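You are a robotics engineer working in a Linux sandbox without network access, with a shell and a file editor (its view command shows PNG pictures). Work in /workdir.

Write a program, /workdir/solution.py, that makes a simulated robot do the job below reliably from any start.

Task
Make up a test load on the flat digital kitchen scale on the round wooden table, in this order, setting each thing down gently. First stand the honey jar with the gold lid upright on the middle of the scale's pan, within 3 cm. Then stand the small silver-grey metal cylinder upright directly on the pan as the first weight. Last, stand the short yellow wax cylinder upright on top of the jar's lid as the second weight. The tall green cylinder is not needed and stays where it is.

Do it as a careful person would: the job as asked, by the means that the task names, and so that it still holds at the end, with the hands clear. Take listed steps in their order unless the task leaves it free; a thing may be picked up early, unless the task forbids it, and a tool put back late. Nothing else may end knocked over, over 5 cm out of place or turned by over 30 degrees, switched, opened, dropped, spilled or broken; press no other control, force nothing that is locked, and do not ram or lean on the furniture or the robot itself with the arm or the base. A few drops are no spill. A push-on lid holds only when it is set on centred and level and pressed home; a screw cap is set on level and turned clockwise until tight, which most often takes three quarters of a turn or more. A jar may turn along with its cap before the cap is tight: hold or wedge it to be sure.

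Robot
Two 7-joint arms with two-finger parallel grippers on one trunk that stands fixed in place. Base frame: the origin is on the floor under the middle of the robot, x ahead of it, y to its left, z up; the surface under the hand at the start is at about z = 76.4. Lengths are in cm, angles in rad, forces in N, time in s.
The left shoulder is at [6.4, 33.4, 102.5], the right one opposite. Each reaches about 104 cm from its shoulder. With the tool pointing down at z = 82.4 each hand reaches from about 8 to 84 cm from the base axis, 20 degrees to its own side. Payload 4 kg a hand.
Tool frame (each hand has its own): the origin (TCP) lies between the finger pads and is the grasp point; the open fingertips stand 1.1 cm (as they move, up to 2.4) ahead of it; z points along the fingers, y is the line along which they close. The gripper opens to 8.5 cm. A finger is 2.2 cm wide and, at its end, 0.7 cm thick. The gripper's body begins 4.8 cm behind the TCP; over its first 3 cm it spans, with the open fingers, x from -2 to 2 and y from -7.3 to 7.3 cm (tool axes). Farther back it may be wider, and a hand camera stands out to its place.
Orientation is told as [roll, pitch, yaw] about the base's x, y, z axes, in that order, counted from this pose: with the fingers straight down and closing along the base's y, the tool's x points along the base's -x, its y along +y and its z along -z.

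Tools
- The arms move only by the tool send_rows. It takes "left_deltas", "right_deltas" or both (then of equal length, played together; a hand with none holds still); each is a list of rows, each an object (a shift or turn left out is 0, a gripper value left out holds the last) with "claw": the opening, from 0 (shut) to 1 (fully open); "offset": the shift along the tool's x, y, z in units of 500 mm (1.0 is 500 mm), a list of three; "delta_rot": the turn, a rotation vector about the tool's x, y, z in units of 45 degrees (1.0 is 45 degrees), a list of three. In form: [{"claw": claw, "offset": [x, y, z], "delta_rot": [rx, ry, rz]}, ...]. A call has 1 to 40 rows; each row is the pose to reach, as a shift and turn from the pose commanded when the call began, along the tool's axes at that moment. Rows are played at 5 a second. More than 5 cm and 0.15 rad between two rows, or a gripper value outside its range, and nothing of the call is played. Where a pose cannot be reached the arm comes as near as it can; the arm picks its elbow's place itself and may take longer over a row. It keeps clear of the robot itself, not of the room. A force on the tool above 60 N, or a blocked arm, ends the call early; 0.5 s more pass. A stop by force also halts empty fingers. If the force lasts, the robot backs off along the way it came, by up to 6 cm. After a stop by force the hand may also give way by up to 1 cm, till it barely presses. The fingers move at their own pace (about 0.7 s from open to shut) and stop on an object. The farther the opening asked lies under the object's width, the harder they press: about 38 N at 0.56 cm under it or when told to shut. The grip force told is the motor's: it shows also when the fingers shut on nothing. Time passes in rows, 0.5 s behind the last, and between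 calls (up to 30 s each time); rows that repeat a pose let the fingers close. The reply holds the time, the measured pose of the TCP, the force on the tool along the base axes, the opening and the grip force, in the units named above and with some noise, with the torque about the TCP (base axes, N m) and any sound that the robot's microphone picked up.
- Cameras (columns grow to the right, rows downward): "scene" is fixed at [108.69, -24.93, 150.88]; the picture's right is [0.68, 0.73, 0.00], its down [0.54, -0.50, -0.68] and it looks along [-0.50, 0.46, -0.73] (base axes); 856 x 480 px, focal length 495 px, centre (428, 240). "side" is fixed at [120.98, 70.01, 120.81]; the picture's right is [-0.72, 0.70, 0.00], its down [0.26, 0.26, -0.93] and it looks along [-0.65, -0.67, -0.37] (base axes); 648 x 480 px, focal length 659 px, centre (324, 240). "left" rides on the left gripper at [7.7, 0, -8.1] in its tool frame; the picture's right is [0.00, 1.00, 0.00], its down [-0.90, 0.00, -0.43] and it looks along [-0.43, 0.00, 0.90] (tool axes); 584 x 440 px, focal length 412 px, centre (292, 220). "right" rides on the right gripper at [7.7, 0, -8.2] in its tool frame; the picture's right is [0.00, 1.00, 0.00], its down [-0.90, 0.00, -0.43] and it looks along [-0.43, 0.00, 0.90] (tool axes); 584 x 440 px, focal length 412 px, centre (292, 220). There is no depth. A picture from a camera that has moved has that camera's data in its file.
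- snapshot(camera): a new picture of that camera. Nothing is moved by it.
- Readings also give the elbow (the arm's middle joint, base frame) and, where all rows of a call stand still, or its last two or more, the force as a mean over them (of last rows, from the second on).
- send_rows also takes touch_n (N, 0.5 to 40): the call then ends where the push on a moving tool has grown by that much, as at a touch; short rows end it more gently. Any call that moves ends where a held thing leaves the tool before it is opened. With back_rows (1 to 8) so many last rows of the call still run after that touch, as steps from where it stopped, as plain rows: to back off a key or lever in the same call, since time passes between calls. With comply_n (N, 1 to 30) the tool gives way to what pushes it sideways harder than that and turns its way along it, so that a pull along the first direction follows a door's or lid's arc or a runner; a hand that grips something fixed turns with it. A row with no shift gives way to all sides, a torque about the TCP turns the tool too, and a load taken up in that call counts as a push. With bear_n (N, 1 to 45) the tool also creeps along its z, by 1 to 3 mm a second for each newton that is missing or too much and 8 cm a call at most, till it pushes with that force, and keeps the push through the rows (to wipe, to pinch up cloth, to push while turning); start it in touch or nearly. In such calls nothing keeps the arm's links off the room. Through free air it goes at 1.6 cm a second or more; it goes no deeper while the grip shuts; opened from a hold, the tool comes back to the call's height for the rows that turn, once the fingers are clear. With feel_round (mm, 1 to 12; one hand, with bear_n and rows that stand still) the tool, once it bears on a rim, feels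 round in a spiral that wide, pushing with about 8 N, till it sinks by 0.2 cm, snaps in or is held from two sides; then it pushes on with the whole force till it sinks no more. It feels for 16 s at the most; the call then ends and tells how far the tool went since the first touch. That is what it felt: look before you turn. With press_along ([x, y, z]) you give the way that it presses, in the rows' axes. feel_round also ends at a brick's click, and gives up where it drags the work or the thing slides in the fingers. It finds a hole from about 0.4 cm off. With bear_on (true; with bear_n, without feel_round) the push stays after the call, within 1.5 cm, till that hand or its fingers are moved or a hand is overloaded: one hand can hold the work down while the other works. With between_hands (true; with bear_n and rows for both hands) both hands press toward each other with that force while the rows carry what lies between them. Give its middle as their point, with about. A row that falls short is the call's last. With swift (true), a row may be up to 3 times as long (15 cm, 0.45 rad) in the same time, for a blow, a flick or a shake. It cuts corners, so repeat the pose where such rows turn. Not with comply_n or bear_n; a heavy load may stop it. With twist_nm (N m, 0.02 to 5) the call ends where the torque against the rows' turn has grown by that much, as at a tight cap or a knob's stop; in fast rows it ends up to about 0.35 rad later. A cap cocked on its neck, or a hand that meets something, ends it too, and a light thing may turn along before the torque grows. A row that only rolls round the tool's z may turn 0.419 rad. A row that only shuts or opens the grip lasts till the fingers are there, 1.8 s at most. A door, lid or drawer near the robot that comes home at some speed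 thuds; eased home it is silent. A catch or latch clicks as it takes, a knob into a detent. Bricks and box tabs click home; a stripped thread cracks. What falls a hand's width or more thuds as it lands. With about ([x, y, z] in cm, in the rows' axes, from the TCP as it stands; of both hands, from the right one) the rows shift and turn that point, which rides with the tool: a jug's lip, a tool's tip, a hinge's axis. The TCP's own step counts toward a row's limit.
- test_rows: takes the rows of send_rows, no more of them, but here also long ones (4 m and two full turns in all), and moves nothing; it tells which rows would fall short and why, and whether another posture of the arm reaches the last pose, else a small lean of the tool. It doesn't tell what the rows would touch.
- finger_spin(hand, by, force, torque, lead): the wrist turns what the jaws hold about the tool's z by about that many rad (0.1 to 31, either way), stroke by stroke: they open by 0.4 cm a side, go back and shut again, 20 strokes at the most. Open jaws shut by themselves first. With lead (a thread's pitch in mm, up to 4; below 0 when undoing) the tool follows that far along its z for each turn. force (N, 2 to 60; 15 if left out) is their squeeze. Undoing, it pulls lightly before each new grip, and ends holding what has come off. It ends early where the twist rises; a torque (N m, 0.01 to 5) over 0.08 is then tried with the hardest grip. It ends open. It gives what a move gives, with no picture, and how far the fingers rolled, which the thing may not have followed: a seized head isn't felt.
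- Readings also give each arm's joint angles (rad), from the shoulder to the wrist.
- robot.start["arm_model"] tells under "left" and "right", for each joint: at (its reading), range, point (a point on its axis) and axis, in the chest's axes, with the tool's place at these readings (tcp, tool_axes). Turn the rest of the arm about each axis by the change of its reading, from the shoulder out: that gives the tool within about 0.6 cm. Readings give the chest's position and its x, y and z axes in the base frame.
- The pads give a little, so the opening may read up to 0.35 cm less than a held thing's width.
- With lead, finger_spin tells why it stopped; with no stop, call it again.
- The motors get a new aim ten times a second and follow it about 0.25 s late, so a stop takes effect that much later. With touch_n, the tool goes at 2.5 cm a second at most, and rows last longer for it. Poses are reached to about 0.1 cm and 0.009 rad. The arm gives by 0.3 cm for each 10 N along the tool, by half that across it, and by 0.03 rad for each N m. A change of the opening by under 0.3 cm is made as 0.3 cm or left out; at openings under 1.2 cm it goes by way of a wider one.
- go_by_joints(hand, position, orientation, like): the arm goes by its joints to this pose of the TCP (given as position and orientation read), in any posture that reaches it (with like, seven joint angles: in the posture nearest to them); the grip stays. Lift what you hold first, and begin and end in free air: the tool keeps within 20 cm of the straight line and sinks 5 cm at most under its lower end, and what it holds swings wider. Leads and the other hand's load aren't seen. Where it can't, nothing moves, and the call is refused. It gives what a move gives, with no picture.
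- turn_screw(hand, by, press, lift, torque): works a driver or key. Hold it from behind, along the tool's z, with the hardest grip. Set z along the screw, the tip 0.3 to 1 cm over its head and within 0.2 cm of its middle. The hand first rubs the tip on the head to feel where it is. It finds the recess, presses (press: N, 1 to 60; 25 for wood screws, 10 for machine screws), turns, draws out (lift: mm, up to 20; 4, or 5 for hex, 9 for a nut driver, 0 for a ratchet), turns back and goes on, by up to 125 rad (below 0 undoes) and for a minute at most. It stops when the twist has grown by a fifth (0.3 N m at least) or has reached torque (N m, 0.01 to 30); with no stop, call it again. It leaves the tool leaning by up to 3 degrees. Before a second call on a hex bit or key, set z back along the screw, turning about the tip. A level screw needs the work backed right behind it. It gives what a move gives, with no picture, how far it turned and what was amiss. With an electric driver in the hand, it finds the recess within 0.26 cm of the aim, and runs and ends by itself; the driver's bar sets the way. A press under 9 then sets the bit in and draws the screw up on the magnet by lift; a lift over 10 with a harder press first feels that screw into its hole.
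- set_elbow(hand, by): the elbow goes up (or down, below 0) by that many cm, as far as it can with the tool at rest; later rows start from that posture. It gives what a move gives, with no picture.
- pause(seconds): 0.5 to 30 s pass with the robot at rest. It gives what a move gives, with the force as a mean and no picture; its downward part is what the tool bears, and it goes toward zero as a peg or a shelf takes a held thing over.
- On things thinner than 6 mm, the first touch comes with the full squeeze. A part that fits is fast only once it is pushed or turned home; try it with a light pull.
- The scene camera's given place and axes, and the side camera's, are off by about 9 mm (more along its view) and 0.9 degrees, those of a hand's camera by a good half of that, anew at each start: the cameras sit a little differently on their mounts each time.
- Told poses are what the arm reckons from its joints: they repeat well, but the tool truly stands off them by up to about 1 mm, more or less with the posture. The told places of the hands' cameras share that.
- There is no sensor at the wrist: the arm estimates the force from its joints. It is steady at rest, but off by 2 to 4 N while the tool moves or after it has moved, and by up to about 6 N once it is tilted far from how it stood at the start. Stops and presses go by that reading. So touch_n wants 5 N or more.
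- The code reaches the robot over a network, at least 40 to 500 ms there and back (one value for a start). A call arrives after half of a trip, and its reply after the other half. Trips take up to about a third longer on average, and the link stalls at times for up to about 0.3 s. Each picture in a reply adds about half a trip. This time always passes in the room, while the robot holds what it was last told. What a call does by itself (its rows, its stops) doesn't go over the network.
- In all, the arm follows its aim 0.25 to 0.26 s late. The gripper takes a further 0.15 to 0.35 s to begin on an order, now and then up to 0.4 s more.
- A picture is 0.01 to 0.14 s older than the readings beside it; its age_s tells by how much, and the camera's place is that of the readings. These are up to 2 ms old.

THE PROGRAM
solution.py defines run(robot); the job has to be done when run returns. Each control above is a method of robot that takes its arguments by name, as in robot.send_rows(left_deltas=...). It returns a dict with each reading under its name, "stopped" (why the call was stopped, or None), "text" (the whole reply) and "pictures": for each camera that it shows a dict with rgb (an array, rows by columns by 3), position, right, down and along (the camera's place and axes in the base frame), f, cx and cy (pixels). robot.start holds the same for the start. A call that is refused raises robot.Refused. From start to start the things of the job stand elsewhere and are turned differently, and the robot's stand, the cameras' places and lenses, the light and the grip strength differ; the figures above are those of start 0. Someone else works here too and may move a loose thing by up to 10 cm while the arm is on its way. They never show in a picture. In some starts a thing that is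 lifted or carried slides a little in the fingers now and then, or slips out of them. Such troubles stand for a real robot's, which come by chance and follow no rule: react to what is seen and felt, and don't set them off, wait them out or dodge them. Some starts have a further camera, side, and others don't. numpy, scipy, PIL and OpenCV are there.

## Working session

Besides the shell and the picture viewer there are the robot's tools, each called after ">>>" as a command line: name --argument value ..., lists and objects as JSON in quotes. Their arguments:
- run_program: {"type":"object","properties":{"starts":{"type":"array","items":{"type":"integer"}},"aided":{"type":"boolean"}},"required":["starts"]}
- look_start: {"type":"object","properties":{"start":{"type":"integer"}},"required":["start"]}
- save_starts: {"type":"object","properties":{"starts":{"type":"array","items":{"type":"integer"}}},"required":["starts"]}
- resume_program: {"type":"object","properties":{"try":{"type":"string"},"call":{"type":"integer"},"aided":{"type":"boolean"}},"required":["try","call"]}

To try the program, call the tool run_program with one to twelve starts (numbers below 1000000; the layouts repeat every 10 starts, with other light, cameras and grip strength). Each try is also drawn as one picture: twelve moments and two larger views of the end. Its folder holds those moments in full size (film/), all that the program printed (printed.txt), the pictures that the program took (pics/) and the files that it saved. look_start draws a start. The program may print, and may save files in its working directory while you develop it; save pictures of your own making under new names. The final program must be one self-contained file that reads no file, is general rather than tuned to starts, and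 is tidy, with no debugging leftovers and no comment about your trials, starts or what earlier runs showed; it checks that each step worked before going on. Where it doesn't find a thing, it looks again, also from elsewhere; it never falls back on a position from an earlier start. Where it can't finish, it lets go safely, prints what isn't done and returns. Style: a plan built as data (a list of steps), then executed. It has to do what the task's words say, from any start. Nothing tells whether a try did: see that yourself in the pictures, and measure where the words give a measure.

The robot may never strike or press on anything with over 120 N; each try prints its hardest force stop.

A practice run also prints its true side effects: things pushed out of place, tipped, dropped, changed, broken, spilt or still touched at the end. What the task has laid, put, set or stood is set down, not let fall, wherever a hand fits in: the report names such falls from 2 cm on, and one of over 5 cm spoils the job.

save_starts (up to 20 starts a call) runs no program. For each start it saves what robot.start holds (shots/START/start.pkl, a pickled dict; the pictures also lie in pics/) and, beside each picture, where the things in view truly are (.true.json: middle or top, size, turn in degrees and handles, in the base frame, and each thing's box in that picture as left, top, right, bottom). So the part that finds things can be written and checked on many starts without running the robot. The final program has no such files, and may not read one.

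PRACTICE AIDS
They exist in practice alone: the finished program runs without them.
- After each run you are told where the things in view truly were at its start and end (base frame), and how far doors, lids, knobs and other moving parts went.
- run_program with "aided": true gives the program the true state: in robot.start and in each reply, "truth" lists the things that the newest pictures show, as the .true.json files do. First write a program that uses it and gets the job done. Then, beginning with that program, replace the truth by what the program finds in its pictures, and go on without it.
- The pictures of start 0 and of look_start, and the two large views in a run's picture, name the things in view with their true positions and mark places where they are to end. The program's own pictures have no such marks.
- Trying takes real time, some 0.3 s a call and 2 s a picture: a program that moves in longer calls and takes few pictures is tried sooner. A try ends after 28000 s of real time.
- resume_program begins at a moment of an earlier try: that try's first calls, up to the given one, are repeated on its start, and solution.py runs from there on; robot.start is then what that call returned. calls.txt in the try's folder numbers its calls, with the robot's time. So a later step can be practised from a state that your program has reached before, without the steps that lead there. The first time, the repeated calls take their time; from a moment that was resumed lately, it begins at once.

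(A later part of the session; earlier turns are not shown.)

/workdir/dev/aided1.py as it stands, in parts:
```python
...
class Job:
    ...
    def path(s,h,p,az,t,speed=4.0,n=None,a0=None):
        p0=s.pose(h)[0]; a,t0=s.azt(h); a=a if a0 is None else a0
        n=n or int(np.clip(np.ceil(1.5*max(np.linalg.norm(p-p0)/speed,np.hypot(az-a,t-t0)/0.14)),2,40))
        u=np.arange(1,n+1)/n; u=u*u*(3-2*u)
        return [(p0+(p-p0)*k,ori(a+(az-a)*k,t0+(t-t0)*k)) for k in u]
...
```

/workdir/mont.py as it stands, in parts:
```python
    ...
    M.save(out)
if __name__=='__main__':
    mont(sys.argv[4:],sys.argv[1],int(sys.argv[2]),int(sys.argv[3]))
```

>>> run_program --starts '[1,2,3,4,5,6,7,8,9,10,11,12]' --aided true

```text
start 1: the program ran to its end; ended at 104 s after 78 calls; force stops 0; side effects: none; picture: runs/005_start1/film.png
truly, at the start (base frame, cm): honey jar middle [60.0, 22.2, 81.2], turned 101.0 degrees; kitchen scale pan top [48.8, -5.0, 78.2], turned -90.0 degrees; solder ingot middle [50.1, -17.9, 78.4], turned 177.0 degrees; cake of wax middle [65.5, -9.3, 78.6], turned 94.0 degrees; lid middle [60.0, 22.2, 85.6], turned 101.0 degrees; kitchen scale tare button middle [38.4, -10.5, 78.3], slid to -0.0 (shut 0.0, open 0.2); kitchen scale middle [47.0, -5.0, 77.3], turned -90.0 degrees; bar of polishing compound middle [65.0, 8.0, 80.4], turned -90.0 degrees
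truly, at the end (base frame, cm): honey jar middle [48.9, -5.1, 83.0], turned 71.0 degrees; kitchen scale pan top [48.8, -5.0, 78.2], turned -90.0 degrees; solder ingot middle [44.4, -9.6, 80.2], turned 178.0 degrees; cake of wax middle [49.0, -5.1, 90.4], turned 106.0 degrees; lid middle [48.9, -5.1, 87.4], turned 71.0 degrees; kitchen scale middle [47.0, -5.0, 77.3], turned -90.0 degrees; kitchen scale tare button middle [38.4, -10.5, 78.3], slid to -0.0 (shut 0.0, open 0.2); bar of polishing compound middle [65.0, 8.0, 80.4], turned -90.0 degrees
truly, parts that move: kitchen scale tare button slides from 0 (shut) to 2 (open) mm: -0 at the start, -0 to -0 on the way, -0 at the end

start 2: the program ran to its end; ended at 109 s after 79 calls; force stops 0; side effects: none; picture: runs/005_start2/film.png
truly, at the start (base frame, cm): honey jar middle [64.3, 33.3, 81.2], turned -52.0 degrees; kitchen scale pan top [61.8, 9.5, 78.2], turned -90.0 degrees; solder ingot middle [63.2, -2.4, 78.4], turned -162.0 degrees; cake of wax middle [47.4, -7.2, 78.6], turned 34.0 degrees; lid middle [64.3, 33.3, 85.6], turned -52.0 degrees; kitchen scale tare button middle [51.4, 4.0, 78.3], slid to -0.0 (shut 0.0, open 0.2); kitchen scale middle [60.0, 9.5, 77.3], turned -90.0 degrees
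truly, at the end (base frame, cm): honey jar middle [61.9, 9.5, 83.0], turned -76.0 degrees; kitchen scale pan top [61.8, 9.5, 78.2], turned -90.0 degrees; solder ingot middle [57.4, 4.9, 80.2], turned -154.0 degrees; cake of wax middle [61.8, 9.5, 90.4], turned 55.0 degrees; lid middle [61.9, 9.5, 87.4], turned -76.0 degrees; kitchen scale middle [60.0, 9.5, 77.3], turned -90.0 degrees; kitchen scale tare button middle [51.4, 4.0, 78.3], slid to -0.0 (shut 0.0, open 0.2); bar of polishing compound middle [78.0, 22.5, 80.4], turned -90.0 degrees
truly, parts that move: kitchen scale tare button slides from 0 (shut) to 2 (open) mm: -0 at the start, -0 to -0 on the way, -0 at the end

start 3: the program ran to its end; ended at 85 s after 53 calls; force stops 0; side effects: none; picture: runs/005_start3/film.png
truly, at the start (base frame, cm): honey jar middle [94.1, 27.4, 81.2], turned -109.0 degrees; kitchen scale pan top [74.6, 0.0, 78.2], turned -90.0 degrees; solder ingot middle [72.4, -38.9, 78.4], turned 157.0 degrees; cake of wax middle [66.2, -27.5, 78.6], turned 106.0 degrees; lid middle [94.1, 27.4, 85.6], turned -109.0 degrees; kitchen scale tare button middle [64.2, -5.5, 78.3], slid to -0.0 (shut 0.0, open 0.2)
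truly, at the end (base frame, cm): honey jar middle [74.8, 0.0, 83.0], turned -160.0 degrees; kitchen scale pan top [74.6, 0.0, 78.2], turned -90.0 degrees; solder ingot middle [62.9, -35.7, 78.4], turned 159.0 degrees; cake of wax middle [66.2, -27.5, 78.6], turned 106.0 degrees; lid middle [74.8, 0.0, 87.4], turned -160.0 degrees; kitchen scale tare button middle [64.2, -5.5, 78.3], slid to -0.0 (shut 0.0, open 0.2); kitchen scale middle [72.8, 0.0, 77.3], turned -90.0 degrees; bar of polishing compound middle [90.8, 13.0, 80.4], turned -90.0 degrees
truly, parts that move: kitchen scale tare button slides from 0 (shut) to 2 (open) mm: -0 at the start, -0 to -0 on the way, -0 at the end

start 4: the program ran to its end; ended at 146 s after 78 calls; force stops 0; side effects: none; picture: runs/005_start4/film.png
truly, at the start (base frame, cm): honey jar middle [41.7, -10.3, 81.2], turned -136.0 degrees; kitchen scale pan top [61.8, -17.6, 78.2], turned -90.0 degrees; solder ingot middle [74.8, -26.8, 78.4], turned -19.0 degrees; cake of wax middle [82.9, -20.4, 78.6], turned -154.0 degrees; lid middle [41.7, -10.3, 85.6], turned -136.0 degrees; kitchen scale tare button middle [51.4, -23.1, 78.3], slid to -0.0 (shut 0.0, open 0.2); kitchen scale middle [60.0, -17.6, 77.3], turned -90.0 degrees; bar of polishing compound middle [78.0, -4.6, 80.4], turned -90.0 degrees
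truly, at the end (base frame, cm): honey jar middle [61.8, -17.6, 83.0], turned -127.0 degrees; kitchen scale pan top [61.8, -17.6, 78.2], turned -90.0 degrees; solder ingot middle [57.4, -22.2, 80.2], turned 17.0 degrees; cake of wax middle [61.7, -17.7, 90.4], turned -148.0 degrees; lid middle [61.8, -17.6, 87.4], turned -127.0 degrees; kitchen scale middle [60.0, -17.6, 77.3], turned -90.0 degrees; kitchen scale tare button middle [51.4, -23.1, 78.3], slid to -0.0 (shut 0.0, open 0.2); bar of polishing compound middle [78.0, -4.6, 80.4], turned -90.0 degrees
truly, parts that move: kitchen scale tare button slides from 0 (shut) to 2 (open) mm: -0 at the start, -0 to -0 on the way, -0 at the end

start 5: the program ran to its end; ended at 84 s after 53 calls; force stops 0; side effects: none; picture: runs/005_start5/film.png
truly, at the start (base frame, cm): honey jar middle [57.6, 22.2, 81.2], turned -21.0 degrees; kitchen scale pan top [62.2, 0.0, 78.2], turned -90.0 degrees; solder ingot middle [64.1, -25.5, 78.4], turned -7.0 degrees; cake of wax middle [66.7, -19.6, 78.6], turned 60.0 degrees; lid middle [57.6, 22.2, 85.6], turned -21.0 degrees; kitchen scale tare button middle [51.8, -5.5, 78.3], slid to -0.0 (shut 0.0, open 0.2); kitchen scale middle [60.4, 0.0, 77.3], turned -90.0 degrees
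truly, at the end (base frame, cm): honey jar middle [62.3, -0.1, 83.0], turned -17.0 degrees; kitchen scale pan top [62.2, 0.0, 78.2], turned -90.0 degrees; solder ingot middle [59.3, -30.0, 78.4], turned -5.0 degrees; cake of wax middle [66.7, -19.6, 78.6], turned 60.0 degrees; lid middle [62.3, -0.1, 87.4], turned -17.0 degrees; kitchen scale tare button middle [51.8, -5.5, 78.3], slid to -0.0 (shut 0.0, open 0.2); kitchen scale middle [60.4, 0.0, 77.3], turned -90.0 degrees; bar of polishing compound middle [78.4, 13.0, 80.4], turned -90.0 degrees
truly, parts that move: kitchen scale tare button slides from 0 (shut) to 2 (open) mm: -0 at the start, -0 to -0 on the way, -0 at the end

start 6: the program ran to its end; ended at 119 s after 72 calls; force stops 0; side effects: wax piece tipped; wax piece was dropped, not set down; picture: runs/005_start6/film.png
truly, at the start (base frame, cm): honey jar middle [68.2, 25.7, 81.2], turned 151.0 degrees; kitchen scale pan top [61.8, 8.8, 78.2], turned -90.0 degrees; solder ingot middle [57.2, -25.9, 78.4], turned -38.0 degrees; cake of wax middle [76.8, 7.1, 78.6], turned -11.0 degrees; lid middle [68.2, 25.7, 85.6], turned 151.0 degrees; kitchen scale tare button middle [51.4, 3.3, 78.3], slid to -0.0 (shut 0.0, open 0.2); kitchen scale middle [60.0, 8.8, 77.3], turned -90.0 degrees; bar of polishing compound middle [78.0, 21.8, 80.4], turned -90.0 degrees
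truly, at the end (base frame, cm): honey jar middle [62.0, 8.8, 83.0], turned 135.0 degrees; kitchen scale pan top [61.8, 8.8, 78.2], turned -90.0 degrees; solder ingot middle [57.4, 4.2, 80.2], turned -9.0 degrees; cake of wax middle [78.7, 8.9, 78.3], turned -54.0 degrees; lid middle [62.0, 8.8, 87.4], turned 135.0 degrees; bar of polishing compound middle [78.0, 21.8, 80.4], turned -90.0 degrees; kitchen scale middle [60.0, 8.8, 77.3], turned -90.0 degrees; kitchen scale tare button middle [51.4, 3.3, 78.3], slid to -0.0 (shut 0.0, open 0.2)
truly, parts that move: kitchen scale tare button slides from 0 (shut) to 2 (open) mm: -0 at the start, -0 to -0 on the way, -0 at the end

start 7: the program ran to its end; ended at 121 s after 78 calls; force stops 0; side effects: none; picture: runs/005_start7/film.png
truly, at the start (base frame, cm): honey jar middle [57.7, 17.1, 81.2], turned 6.0 degrees; kitchen scale pan top [53.0, -5.0, 78.2], turned -90.0 degrees; solder ingot middle [45.9, -19.5, 78.4], turned 105.0 degrees; cake of wax middle [78.3, -18.3, 78.6], turned -1.0 degrees; lid middle [57.7, 17.1, 85.6], turned 6.0 degrees; kitchen scale tare button middle [42.6, -10.5, 78.3], slid to -0.0 (shut 0.0, open 0.2); bar of polishing compound middle [69.2, 8.0, 80.4], turned -90.0 degrees; kitchen scale middle [51.2, -5.0, 77.3], turned -90.0 degrees
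truly, at the end (base frame, cm): honey jar middle [53.1, -5.0, 83.0], turned -16.0 degrees; kitchen scale pan top [53.0, -5.0, 78.2], turned -90.0 degrees; solder ingot middle [48.6, -9.5, 80.2], turned 135.0 degrees; cake of wax middle [53.0, -5.0, 90.4], turned 18.0 degrees; lid middle [53.1, -5.0, 87.4], turned -16.0 degrees; kitchen scale middle [51.2, -5.0, 77.3], turned -90.0 degrees; kitchen scale tare button middle [42.6, -10.5, 78.3], slid to -0.0 (shut 0.0, open 0.2); bar of polishing compound middle [69.2, 8.0, 80.4], turned -90.0 degrees
truly, parts that move: kitchen scale tare button slides from 0 (shut) to 2 (open) mm: -0 at the start, -0 to -0 on the way, -0 at the end

start 8: the program ran to its end; ended at 87 s after 53 calls; force stops 0; side effects: none; picture: runs/005_start8/film.png
truly, at the start (base frame, cm): honey jar middle [80.4, 46.2, 81.2], turned 130.0 degrees; kitchen scale pan top [61.8, 16.9, 78.2], turned -90.0 degrees; solder ingot middle [62.4, -17.2, 78.4], turned -126.0 degrees; cake of wax middle [56.5, -10.1, 78.6], turned 131.0 degrees; lid middle [80.4, 46.2, 85.6], turned 130.0 degrees; kitchen scale tare button middle [51.4, 11.4, 78.3], slid to -0.0 (shut 0.0, open 0.2); kitchen scale middle [60.0, 16.9, 77.3], turned -90.0 degrees; bar of polishing compound middle [78.0, 29.9, 80.4], turned -90.0 degrees
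truly, at the end (base frame, cm): honey jar middle [61.7, 16.9, 83.0], turned 104.0 degrees; kitchen scale pan top [61.8, 16.9, 78.2], turned -90.0 degrees; solder ingot middle [68.5, -20.8, 78.4], turned -126.0 degrees; cake of wax middle [56.5, -10.1, 78.6], turned 131.0 degrees; lid middle [61.7, 16.9, 87.4], turned 104.0 degrees; kitchen scale tare button middle [51.4, 11.4, 78.3], slid to -0.0 (shut 0.0, open 0.2); kitchen scale middle [60.0, 16.9, 77.3], turned -90.0 degrees; bar of polishing compound middle [78.0, 29.9, 80.4], turned -90.0 degrees
truly, parts that move: kitchen scale tare button slides from 0 (shut) to 2 (open) mm: -0 at the start, -0 to -0 on the way, -0 at the end

start 9: the program ran to its end; ended at 106 s after 77 calls; force stops 0; side effects: none; picture: runs/005_start9/film.png
truly, at the start (base frame, cm): honey jar middle [53.6, 5.7, 81.2], turned 92.0 degrees; kitchen scale pan top [72.0, 0.0, 78.2], turned -90.0 degrees; solder ingot middle [42.9, -12.7, 78.4], turned -42.0 degrees; cake of wax middle [57.0, -16.7, 78.6], turned 60.0 degrees; lid middle [53.6, 5.7, 85.6], turned 92.0 degrees; kitchen scale tare button middle [61.6, -5.5, 78.3], slid to -0.0 (shut 0.0, open 0.2)
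truly, at the end (base frame, cm): honey jar middle [72.0, 0.0, 83.0], turned 96.0 degrees; kitchen scale pan top [72.0, 0.0, 78.2], turned -90.0 degrees; solder ingot middle [67.6, 4.7, 80.2], turned -36.0 degrees; cake of wax middle [72.0, 0.0, 90.4], turned 75.0 degrees; lid middle [72.0, 0.0, 87.4], turned 96.0 degrees; kitchen scale middle [70.2, 0.0, 77.3], turned -90.0 degrees; kitchen scale tare button middle [61.6, -5.5, 78.3], slid to -0.0 (shut 0.0, open 0.2); bar of polishing compound middle [88.2, 13.0, 80.4], turned -90.0 degrees
truly, parts that move: kitchen scale tare button slides from 0 (shut) to 2 (open) mm: -0 at the start, -0 to -0 on the way, -0 at the end

start 10: the program ran to its end; ended at 118 s after 78 calls; force stops 0; side effects: none; picture: runs/005_start10/film.png
truly, at the start (base frame, cm): honey jar middle [86.6, 38.6, 81.2], turned 20.0 degrees; kitchen scale pan top [66.8, 14.9, 78.2], turned -90.0 degrees; solder ingot middle [75.5, -5.7, 78.4], turned 109.0 degrees; cake of wax middle [89.1, 0.2, 78.6], turned 48.0 degrees; lid middle [86.6, 38.6, 85.6], turned 20.0 degrees; kitchen scale tare button middle [56.4, 9.4, 78.3], slid to -0.0 (shut 0.0, open 0.2); kitchen scale middle [65.0, 14.9, 77.3], turned -90.0 degrees
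truly, at the end (base frame, cm): honey jar middle [66.9, 14.8, 83.0], turned -11.0 degrees; kitchen scale pan top [66.8, 14.9, 78.2], turned -90.0 degrees; solder ingot middle [62.4, 10.2, 80.2], turned 133.0 degrees; cake of wax middle [66.8, 14.8, 90.4], turned 64.0 degrees; lid middle [66.9, 14.8, 87.4], turned -11.0 degrees; kitchen scale tare button middle [56.4, 9.4, 78.3], slid to -0.0 (shut 0.0, open 0.2); kitchen scale middle [65.0, 14.9, 77.3], turned -90.0 degrees; bar of polishing compound middle [83.0, 27.9, 80.4], turned -90.0 degrees
truly, parts that move: kitchen scale tare button slides from 0 (shut) to 2 (open) mm: -0 at the start, -0 to -0 on the way, -0 at the end

start 11: the program ran to its end; ended at 124 s after 78 calls; force stops 0; side effects: none; picture: runs/005_start11/film.png
truly, at the start (base frame, cm): honey jar middle [60.0, 22.2, 81.2], turned 101.0 degrees; kitchen scale pan top [48.8, -5.0, 78.2], turned -90.0 degrees; solder ingot middle [50.1, -17.9, 78.4], turned 177.0 degrees; cake of wax middle [65.5, -9.3, 78.6], turned 94.0 degrees; lid middle [60.0, 22.2, 85.6], turned 101.0 degrees; kitchen scale tare button middle [38.4, -10.5, 78.3], slid to -0.0 (shut 0.0, open 0.2); kitchen scale middle [47.0, -5.0, 77.3], turned -90.0 degrees; bar of polishing compound middle [65.0, 8.0, 80.4], turned -90.0 degrees
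truly, at the end (base frame, cm): honey jar middle [48.7, -5.1, 83.0], turned 71.0 degrees; kitchen scale pan top [48.8, -5.0, 78.2], turned -90.0 degrees; solder ingot middle [44.3, -9.6, 80.2], turned 178.0 degrees; cake of wax middle [48.7, -5.0, 90.4], turned 106.0 degrees; lid middle [48.7, -5.1, 87.4], turned 71.0 degrees; kitchen scale middle [47.0, -5.0, 77.3], turned -90.0 degrees; kitchen scale tare button middle [38.4, -10.5, 78.3], slid to -0.0 (shut 0.0, open 0.2); bar of polishing compound middle [65.0, 8.0, 80.4], turned -90.0 degrees
truly, parts that move: kitchen scale tare button slides from 0 (shut) to 2 (open) mm: -0 at the start, -0 to -0 on the way, -0 at the end

start 12: the program ran to its end; ended at 86 s after 53 calls; force stops 0; side effects: none; picture: runs/005_start12/film.png
truly, at the start (base frame, cm): honey jar middle [64.3, 33.3, 81.2], turned -52.0 degrees; kitchen scale pan top [61.8, 9.5, 78.2], turned -90.0 degrees; solder ingot middle [63.2, -2.4, 78.4], turned -162.0 degrees; cake of wax middle [47.4, -7.2, 78.6], turned 34.0 degrees; lid middle [64.3, 33.3, 85.6], turned -52.0 degrees; kitchen scale tare button middle [51.4, 4.0, 78.3], slid to -0.0 (shut 0.0, open 0.2); bar of polishing compound middle [78.0, 22.5, 80.4], turned -90.0 degrees; kitchen scale middle [60.0, 9.5, 77.3], turned -90.0 degrees
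truly, at the end (base frame, cm): honey jar middle [61.8, 9.5, 83.0], turned -75.0 degrees; kitchen scale pan top [61.8, 9.5, 78.2], turned -90.0 degrees; solder ingot middle [67.3, -5.7, 78.4], turned -160.0 degrees; cake of wax middle [47.4, -7.2, 78.6], turned 34.0 degrees; lid middle [61.8, 9.5, 87.4], turned -75.0 degrees; kitchen scale tare button middle [51.4, 4.0, 78.3], slid to -0.0 (shut 0.0, open 0.2); kitchen scale middle [60.0, 9.5, 77.3], turned -90.0 degrees; bar of polishing compound middle [78.0, 22.5, 80.4], turned -90.0 degrees
truly, parts that move: kitchen scale tare button slides from 0 (shut) to 2 (open) mm: -0 at the start, -0 to -0 on the way, -0 at the end
```

```bash
cd /workdir; for i in 3 12; do echo == $i; sed -n '/choose metal/,$p' runs/005_start$i/out.txt | grep -v choose| head -13 | sed 's/q=\[[^]]*\]//' | cut -c1-170; done; echo == 6; sed -n '/choose wax/,$p' runs/005_start6/out.txt | grep -v '^left\|^right\|^chest\|choose' | sed 's/q=\[[^]]*\]//' | cut -c1-330; echo; grep -H "tilt': [1-9]" runs/005*/out.txt | cut -c1-150; grep -H "stop=stopped" runs/005*/out.txt | grep -v touch | cut -c1-260
```

```text
== 3
  54.2 park       left p=[44.75, 47.9, 111.86] F=[2.3, 1.0, 2.8] w=8.53 gf=0.0  stop=None {}
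  57.1 over       right p=[69.0, -38.62, 102.95] F=[-0.9, -0.4, 1.9] w=8.53 gf=0.1  stop=None {}
     truth metal {'centre': [72.4, -38.9, 78.4], 'yaw': 157.0, 'tilt': 0, 'foot_top_z': [76.4, 80.4]}
  59.2 hover      right p=[69.34, -38.67, 88.23] F=[-1.2, -0.8, 1.0] w=5.4 gf=0.1  stop=None {}
     truth metal {'centre': [72.4, -38.9, 78.4], 'yaw': 157.0, 'tilt': 0, 'foot_top_z': [76.4, 80.4]}
  61.5 down       right p=[72.44, -38.88, 79.71] F=[0.2, -0.3, 1.7] w=5.4 gf=0.1  stop=None {}
     truth metal {'centre': [62.9, -35.7, 78.4], 'yaw': 159.0, 'tilt': 0, 'foot_top_z': [76.4, 80.4]}
  63.6 grip       right p=[72.43, -38.88, 79.76] F=[0.2, -0.3, 1.6] w=0.0 gf=25.5  stop=None {}
     truth metal {'centre': [62.9, -35.7, 78.4], 'yaw': 159.0, 'tilt': 0, 'foot_top_z': [76.4, 80.4]}
  68.9 lift       right p=[72.41, -38.87, 93.95] F=[-0.1, -0.2, 2.2] w=0.0 gf=25.9  stop=None {}
     truth metal {'centre': [62.9, -35.7, 78.4], 'yaw': 159.0, 'tilt': 0, 'foot_top_z': [76.4, 80.4]}
  75.2 carry      right p=[70.01, -4.55, 93.87] F=[0.3, 1.4, 2.0] w=0.0 gf=25.6  stop=None {}
     truth metal {'centre': [62.9, -35.7, 78.4], 'yaw': 159.0, 'tilt': 0, 'foot_top_z': [76.4, 80.4]}
== 12
  55.6 park       left p=[45.02, 47.97, 112.02] F=[0.4, -1.0, -0.4] w=8.53 gf=0.1  stop=None {}
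  59.9 over       right p=[60.48, -4.46, 102.9] F=[-0.6, 2.3, -1.2] w=8.53 gf=0.0  stop=None {}
     truth metal {'centre': [63.2, -2.4, 78.4], 'yaw': -162.0, 'tilt': 0, 'foot_top_z': [76.4, 80.4]}
  62.3 hover      right p=[60.8, -4.42, 88.2] F=[-1.4, 2.2, -0.1] w=5.4 gf=0.0  stop=None {}
     truth metal {'centre': [63.2, -2.4, 78.4], 'yaw': -162.0, 'tilt': 0, 'foot_top_z': [76.4, 80.4]}
  64.7 down       right p=[63.26, -2.35, 79.86] F=[-0.7, 1.3, 1.6] w=5.4 gf=0.1  stop=None {}
     truth metal {'centre': [67.3, -5.7, 78.4], 'yaw': -160.0, 'tilt': 0, 'foot_top_z': [76.4, 80.4]}
  66.8 grip       right p=[63.24, -2.38, 79.84] F=[-0.6, 1.3, 1.0] w=0.0 gf=21.9  stop=None {}
     truth metal {'centre': [67.3, -5.7, 78.4], 'yaw': -160.0, 'tilt': 0, 'foot_top_z': [76.4, 80.4]}
  72.4 lift       right p=[63.22, -2.4, 93.95] F=[0.1, 1.6, 0.4] w=0.0 gf=21.8  stop=None {}
     truth metal {'centre': [67.3, -5.7, 78.4], 'yaw': -160.0, 'tilt': 0, 'foot_top_z': [76.4, 80.4]}
  75.2 carry      right p=[57.37, 4.92, 93.87] F=[-1.8, 1.3, 0.4] w=0.0 gf=21.3  stop=None {}
     truth metal {'centre': [67.3, -5.7, 78.4], 'yaw': -160.0, 'tilt': 0, 'foot_top_z': [76.4, 80.4]}
== 6
  94.9 park       right p=[45.12, -47.98, 111.89] F=[0.3, 2.0, 0.8] w=8.51 gf=0.1  stop=None {}
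  99.4 over       left p=[74.17, 9.24, 102.98] F=[0.0, 0.9, -0.3] w=8.51 gf=0.0  stop=None {}
     truth wax {'centre': [76.8, 7.1, 78.6], 'yaw': -11.0, 'tilt': 0, 'foot_top_z': [76.4, 80.9]}
 101.7 hover      left p=[74.52, 9.22, 88.13] F=[-0.2, -0.3, 1.5] w=6.84 gf=0.0  stop=None {}
     truth wax {'centre': [76.8, 7.1, 78.6], 'yaw': -11.0, 'tilt': 0, 'foot_top_z': [76.4, 80.9]}
 104.3 down       left p=[76.84, 7.02, 79.61] F=[0.5, 0.0, -0.1] w=6.84 gf=0.1  stop=None {}
     truth wax {'centre': [76.8, 7.1, 78.6], 'yaw': -11.0, 'tilt': 0, 'foot_top_z': [76.4, 80.9]}
 106.7 grip       left p=[76.82, 7.04, 79.63] F=[0.4, 0.2, -0.2] w=3.76 gf=22.6  stop=None {}
     truth wax {'centre': [76.8, 7.1, 78.7], 'yaw': -11.0, 'tilt': 0, 'foot_top_z': [76.4, 80.9]}
 111.0 lift       left p=[76.78, 7.04, 91.93] F=[1.3, -0.2, 0.0] w=2.65 gf=0.0  stop=stopped in row 17 (left hand): the held thing left the tool; the commanded pose is now the measured one {'stopped in row 17 (left hand)': 'the held thing left the tool; the commanded pose is now the measured one'}
     truth wax {'centre': [77.8, 8.2, 79.1], 'yaw': -36.0, 'tilt': 61, 'foot_top_z': [75.7, 82.5]}
time_s: 111.0
stopped in row 17 (left hand): the held thing left the tool; the commanded pose is now the measured one
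     truth wax {'centre': [78.7, 8.9, 78.3], 'yaw': -54.0, 'tilt': 90, 'foot_top_z': [75.6, 80.9]}
 116.7 grip       left p=[76.78, 7.05, 91.94] F=[1.3, -0.3, -0.1] w=8.51 gf=0.0  stop=None {}
 118.9 up         left p=[76.71, 7.01, 106.9] F=[-0.5, 0.7, 0.5] w=8.51 gf=0.1  stop=None {}
     truth wax {'centre': [78.7, 8.9, 78.3], 'yaw': -54.0, 'tilt': 90, 'foot_top_z': [75.6, 80.9]}

runs/005_start1/out.txt:     truth metal {'centre': [44.3, -9.6, 92.5], 'yaw': 178.0, 'tilt': 1, 'foot_top_z': [90.5, 94.5]}
runs/005_start10/out.txt:     truth wax {'centre': [89.0, 0.1, 92.7], 'yaw': 48.0, 'tilt': 1, 'foot_top_z': [90.4, 94.9]}
runs/005_start10/out.txt:     truth wax {'centre': [66.9, 14.9, 92.9], 'yaw': 64.0, 'tilt': 1, 'foot_top_z': [90.6, 95.1]}
runs/005_start11/out.txt:     truth metal {'centre': [44.3, -9.7, 82.1], 'yaw': 178.0, 'tilt': 1, 'foot_top_z': [80.1, 84.2]}
runs/005_start11/out.txt:     truth metal {'centre': [44.3, -9.6, 80.2], 'yaw': 178.0, 'tilt': 1, 'foot_top_z': [78.2, 82.2]}
runs/005_start2/out.txt:     truth metal {'centre': [63.2, -2.2, 92.5], 'yaw': -162.0, 'tilt': 1, 'foot_top_z': [90.4, 94.5]}
runs/005_start2/out.txt:     truth metal {'centre': [57.3, 4.9, 82.1], 'yaw': -154.0, 'tilt': 1, 'foot_top_z': [80.1, 84.2]}
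runs/005_start2/out.txt:     truth metal {'centre': [57.4, 4.9, 80.2], 'yaw': -154.0, 'tilt': 1, 'foot_top_z': [78.2, 82.2]}
runs/005_start2/out.txt:     truth wax {'centre': [47.4, -7.3, 92.8], 'yaw': 34.0, 'tilt': 1, 'foot_top_z': [90.5, 95.1]}
runs/005_start2/out.txt:     truth wax {'centre': [61.9, 9.6, 92.8], 'yaw': 55.0, 'tilt': 1, 'foot_top_z': [90.5, 95.1]}
runs/005_start2/out.txt:     truth wax {'centre': [61.8, 9.5, 92.3], 'yaw': 55.0, 'tilt': 1, 'foot_top_z': [90.1, 94.6]}
runs/005_start2/out.txt:     truth wax {'centre': [61.8, 9.5, 90.4], 'yaw': 55.0, 'tilt': 1, 'foot_top_z': [88.1, 92.7]}
runs/005_start3/out.txt:     truth jar {'centre': [74.8, -0.1, 92.1], 'yaw': -160.0, 'tilt': 5, 'foot_top_z': [86.9, 97.3]}
runs/005_start3/out.txt:     truth jar {'centre': [74.7, 0.1, 84.7], 'yaw': -161.0, 'tilt': 5, 'foot_top_z': [79.5, 89.8]}
runs/005_start3/out.txt:     truth jar {'centre': [74.7, 0.2, 83.2], 'yaw': -161.0, 'tilt': 4, 'foot_top_z': [78.1, 88.3]}
runs/005_start4/out.txt:     truth metal {'centre': [74.9, -26.9, 92.5], 'yaw': -19.0, 'tilt': 1, 'foot_top_z': [90.5, 94.5]}
runs/005_start4/out.txt:     truth wax {'centre': [61.7, -17.7, 92.9], 'yaw': -147.0, 'tilt': 1, 'foot_top_z': [90.6, 95.2]}
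runs/005_start5/out.txt:     truth jar {'centre': [62.3, 0.0, 85.0], 'yaw': -17.0, 'tilt': 1, 'foot_top_z': [80.1, 89.8]}
runs/005_start6/out.txt:     truth metal {'centre': [57.2, -25.8, 92.5], 'yaw': -37.0, 'tilt': 1, 'foot_top_z': [90.5, 94.6]}
runs/005_start6/out.txt:     truth metal {'centre': [57.6, 4.3, 92.5], 'yaw': -10.0, 'tilt': 1, 'foot_top_z': [90.4, 94.5]}
runs/005_start6/out.txt:     truth wax {'centre': [77.8, 8.2, 79.1], 'yaw': -36.0, 'tilt': 61, 'foot_top_z': [75.7, 82.5]}
runs/005_start6/out.txt:     truth wax {'centre': [78.7, 8.9, 78.3], 'yaw': -54.0, 'tilt': 90, 'foot_top_z': [75.6, 80.9]}
runs/005_start6/out.txt:     truth wax {'centre': [78.7, 8.9, 78.3], 'yaw': -54.0, 'tilt': 90, 'foot_top_z': [75.6, 80.9]}
runs/005_start7/out.txt:     truth metal {'centre': [48.5, -9.6, 82.3], 'yaw': 135.0, 'tilt': 1, 'foot_top_z': [80.2, 84.3]}
runs/005_start7/out.txt:     truth metal {'centre': [48.6, -9.5, 80.2], 'yaw': 135.0, 'tilt': 1, 'foot_top_z': [78.2, 82.2]}
runs/005_start7/out.txt:     truth wax {'centre': [53.0, -5.1, 92.8], 'yaw': 18.0, 'tilt': 1, 'foot_top_z': [90.5, 95.1]}
runs/005_start9/out.txt:     truth jar {'centre': [71.9, 0.1, 85.0], 'yaw': 96.0, 'tilt': 1, 'foot_top_z': [80.2, 89.9]}
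runs/005_start9/out.txt:     truth metal {'centre': [42.9, -12.6, 91.2], 'yaw': -43.0, 'tilt': 1, 'foot_top_z': [89.2, 93.2]}
runs/005_start6/out.txt: 111.0 lift       left p=[76.78, 7.04, 91.93] F=[1.3, -0.2, 0.0] w=2.65 gf=0.0 q=[0.18, 0.99, -0.35, 0.76, 0.19, 1.09, 0.31] stop=stopped in row 17 (left hand): the held thing left the tool; the commanded pose is now the measured one {'
```

```bash
cd /workdir; cat > dev/sheet.py <<'E'
import sys,pickle,numpy as np,cv2
def sheet(items,out,cols=5,w=384):
    ims=[]
    for im,t in items:
        im=cv2.resize(im,(w,int(im.shape[0]*w/im.shape[1])),interpolation=cv2.INTER_AREA if w<im.shape[1] else cv2.INTER_CUBIC).copy()
        cv2.putText(im,t,(3,14),0,0.5,(255,0,255),1,cv2.LINE_AA); ims.append(im)
    h=max(i.shape[0] for i in ims); rows=(len(ims)+cols-1)//cols
    M=np.zeros((rows*h,cols*w,3),np.uint8)
    for k,im in enumerate(ims): M[k//cols*h:k//cols*h+im.shape[0],k%cols*w:(k%cols+1)*w]=im
    cv2.imwrite(out,M[...,::-1])
if __name__=='__main__':
    L=pickle.load(open(sys.argv[1]+'/log.pkl','rb'))
    idx=eval(sys.argv[2]) if len(sys.argv)>2 else range(len(L))
    sheet([(L[i]['pic']['rgb'],f"{i} {L[i]['tag']} {L[i]['cam']}") for i in idx],'/workdir/v/a.png',*(map(int,sys.argv[3:])))
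E
python3 dev/sheet.py runs/005_start6 "[0,1,4,5,6,7,8,9,11,12,14,15,16,17,18,19,20,22,23,25,26,28,29,30,31,32,33,34,35,36]" 6 320
```

```text
Traceback (most recent call last):
  File "/workdir/dev/sheet.py", line 14, in <module>
    sheet([(L[i]['pic']['rgb'],f"{i} {L[i]['tag']} {L[i]['cam']}") for i in idx],'/workdir/v/a.png',*(map(int,sys.argv[3:])))
            ~^^^
IndexError: list index out of range
```

View /workdir/v/a.png

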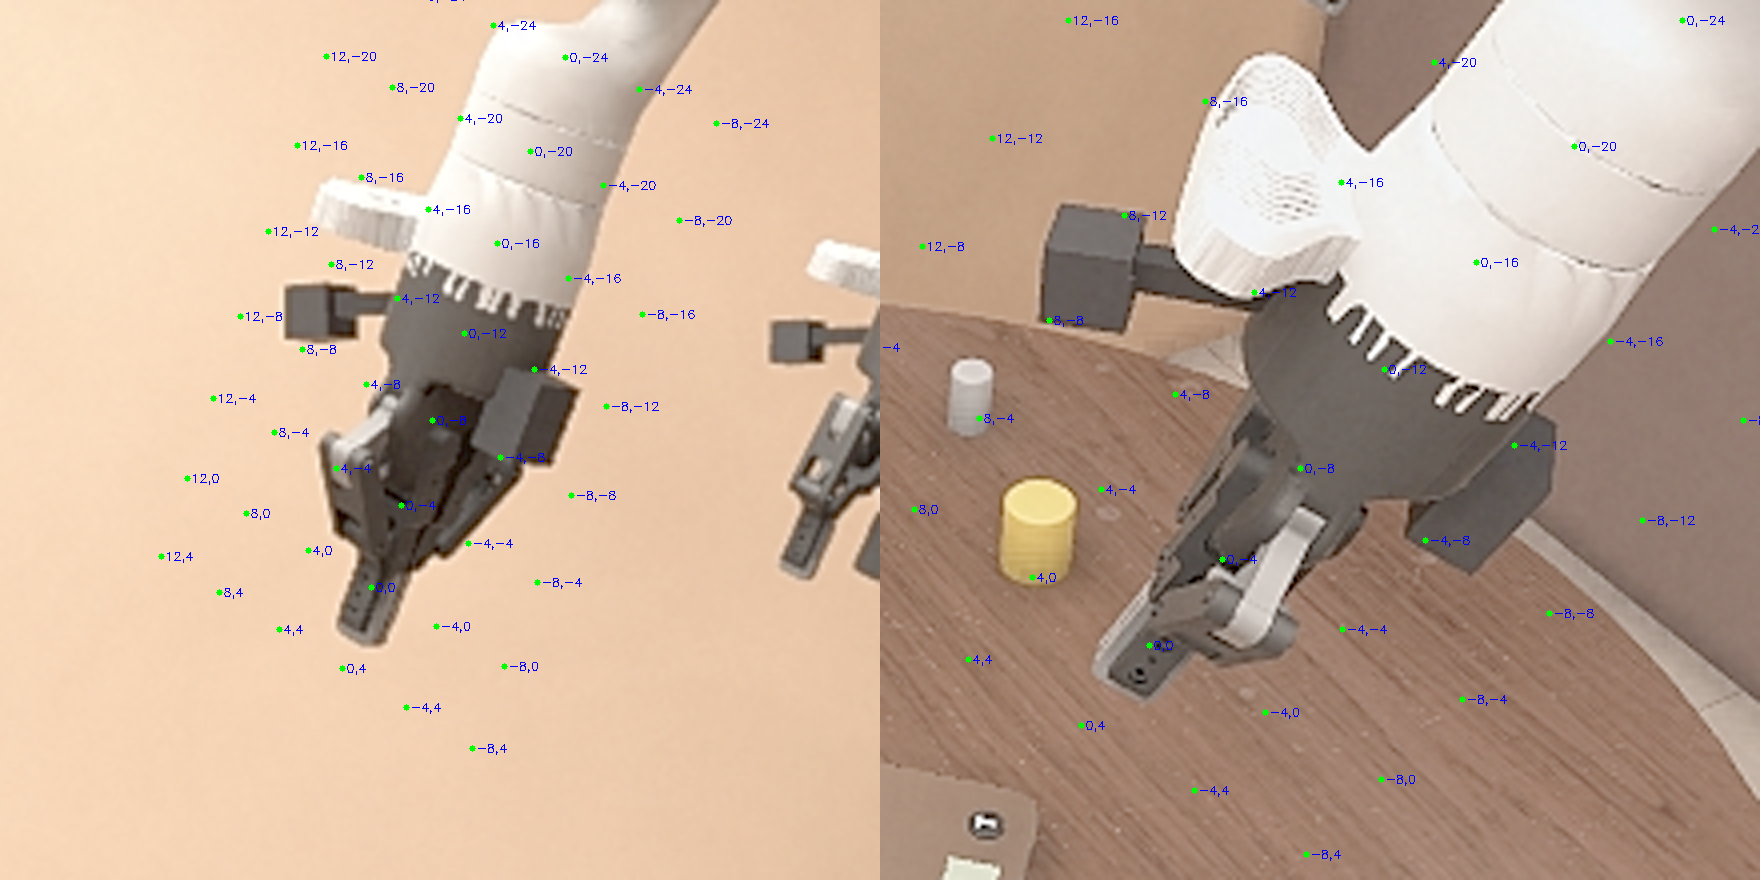

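```bash
cd /workdir; python3 dev/sheet.py runs/005_start6 "[0,1,4,5,6,7,8,9,11,12,14,15,16,17,18,19,20,22,23,25,26,27,28,29,30,31,32,33,34,35]" 6 320
```

```text
(no output)
```

View /workdir/v/a.png

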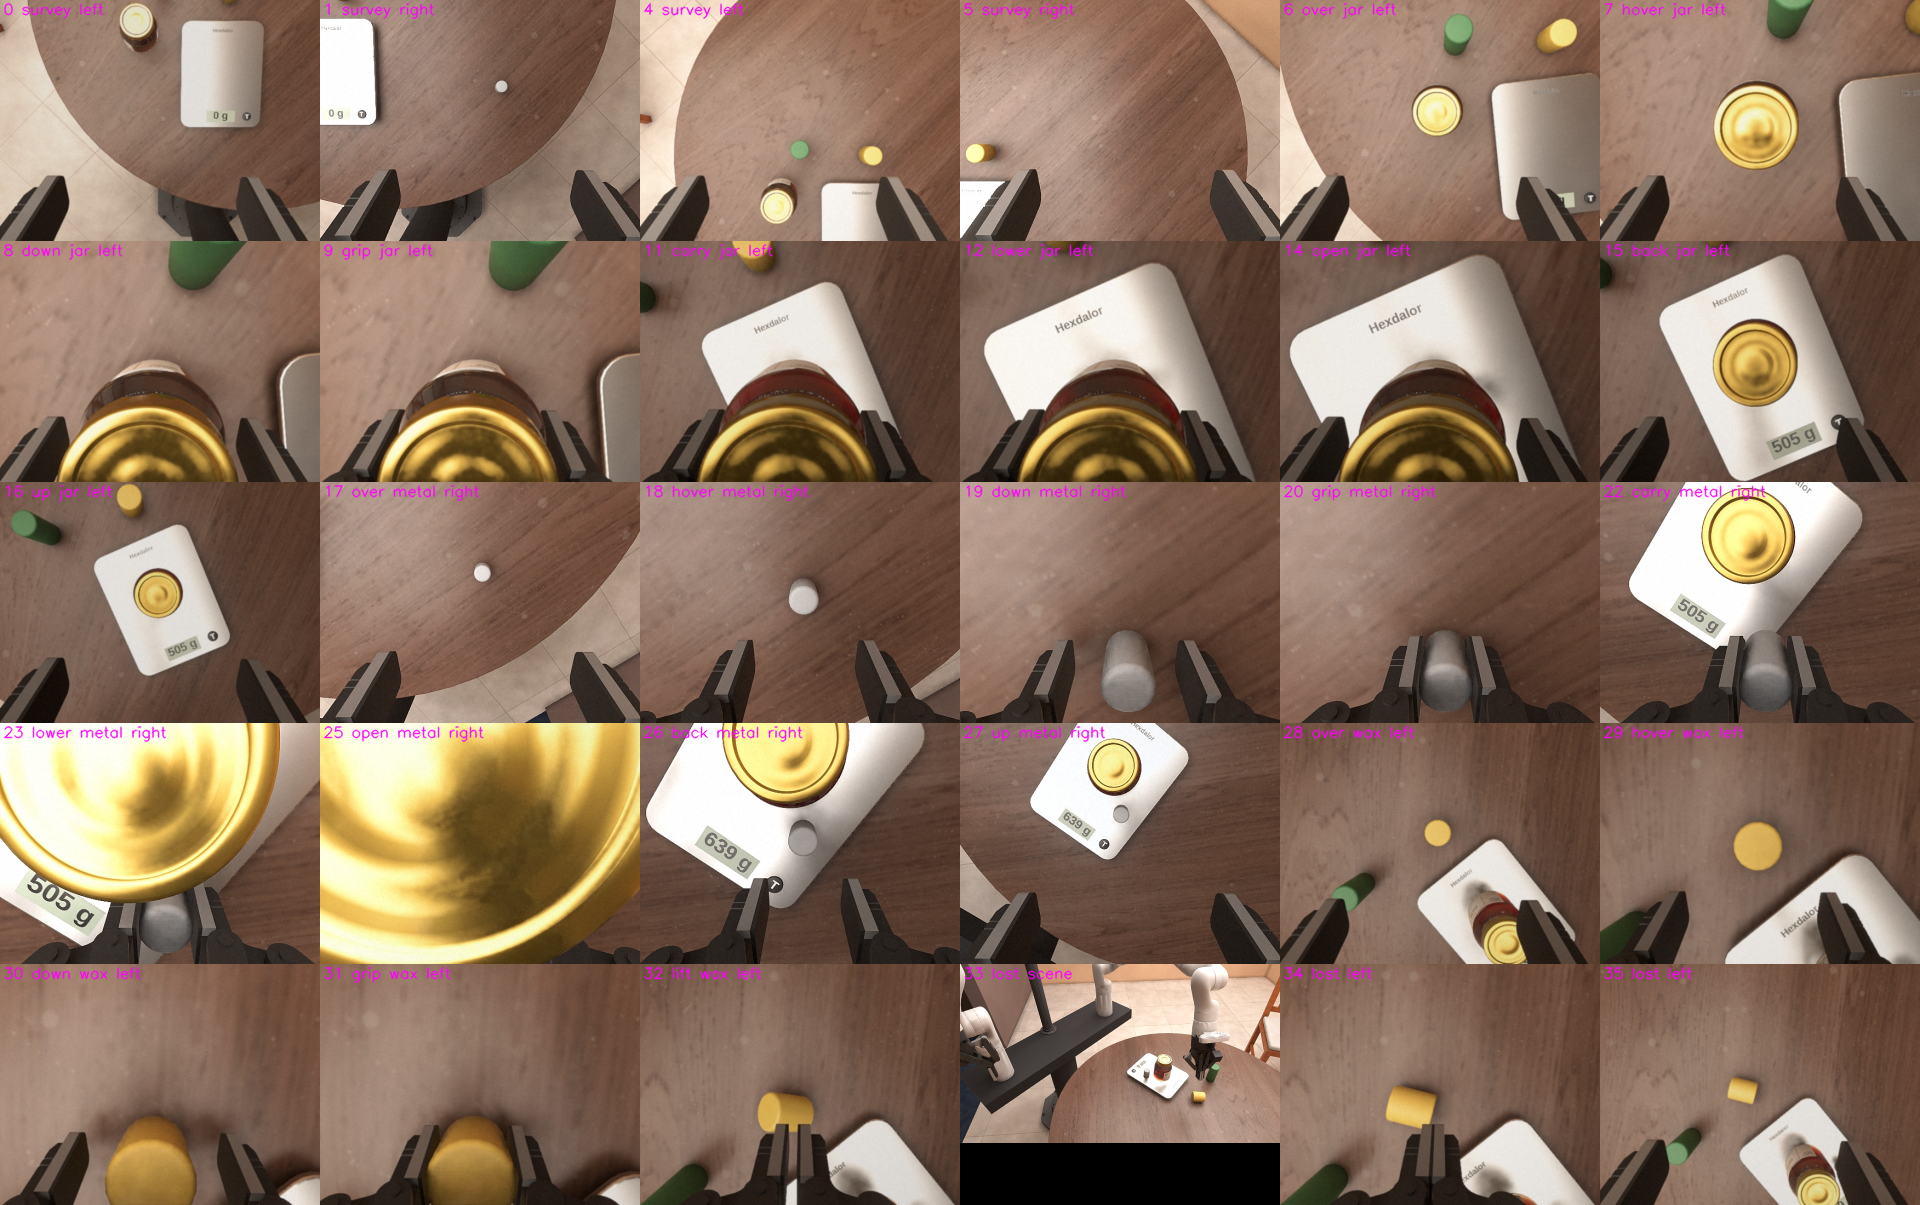

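```bash
cd /workdir; cat > dev/padview.py <<'E'
import sys,pickle,numpy as np,cv2
sys.path.insert(0,'dev'); from sheet import sheet
from scipy.spatial.transform import Rotation as Rot
def tip(w): return -3.3+np.sqrt(5.75**2-(w/2-0.55)**2)
items=[]
for st in (1,5,8):
    L=pickle.load(open(f'runs/005_start{st}/log.pkl','rb'))
    for i in (0,2,1,3):
        e=L[i]; h=e['cam']; c=e['pic']; r=e['r']
        p=np.array(r[h+'_position']); R=Rot.from_euler('xyz',r[h+'_orientation']).as_matrix()@np.diag([-1.,1,-1])
        M=np.array([c['right'],c['down'],c['along']])
        if i<2: print(st,h,np.round(R.T@(c['position']-p),3),np.round(M@R,4).tolist(),c['f'],r[h+'_grip_width'],c['rgb'].shape)
        im=(255*(c['rgb']/255.)**0.6).astype(np.uint8); w=r[h+'_grip_width']; t=tip(w)
        for s in (1,-1):
            for x in (1.1,-1.1):
              for y in (w/2,w/2+0.75):
                for z in (t,t-3.75):
                    d=M@(p+R@[x,s*y,z]-c['position']); q=d[:2]/d[2]*c['f']+[c['cx'],c['cy']]
                    cv2.circle(im,tuple(int(v*16) for v in q),24,(0,255,0) if x>0 else (255,0,0),-1,cv2.LINE_AA,4)
        items.append((im[260:],f'{st} {h}'))
sheet(items,'v/a.png',2,876)
E
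python3 dev/padview.py
```

```text
1 left [ 7.658 -0.096 -8.207] [[0.0011, 1.0, -0.0009], [-0.9024, 0.0006, -0.4308], [-0.4307, 0.0013, 0.9024]] 412.3 8.53 (440, 584, 3)
1 right [ 7.772 -0.057 -8.197] [[0.0004, 1.0, 0.0003], [-0.9028, 0.0005, -0.4299], [-0.4299, -0.0, 0.9028]] 412.3 8.53 (440, 584, 3)
5 left [ 7.703 -0.09  -8.188] [[-0.0001, 1.0, 0.0007], [-0.9026, 0.0001, -0.4305], [-0.4305, -0.0008, 0.9026]] 412.3 8.51 (440, 584, 3)
5 right [ 7.801 -0.026 -8.164] [[-0.0001, 1.0, 0.0], [-0.9023, 0.0, -0.431], [-0.431, 0.0001, 0.9023]] 412.3 8.51 (440, 584, 3)
8 left [ 7.755  0.057 -8.181] [[0.0019, 1.0, -0.0008], [-0.9026, 0.0013, -0.4305], [-0.4305, 0.0015, 0.9026]] 412.3 8.52 (440, 584, 3)
8 right [ 7.692  0.068 -8.183] [[0.003, 1.0, -0.0005], [-0.9021, 0.0025, -0.4316], [-0.4316, 0.0018, 0.9021]] 412.3 8.52 (440, 584, 3)
```

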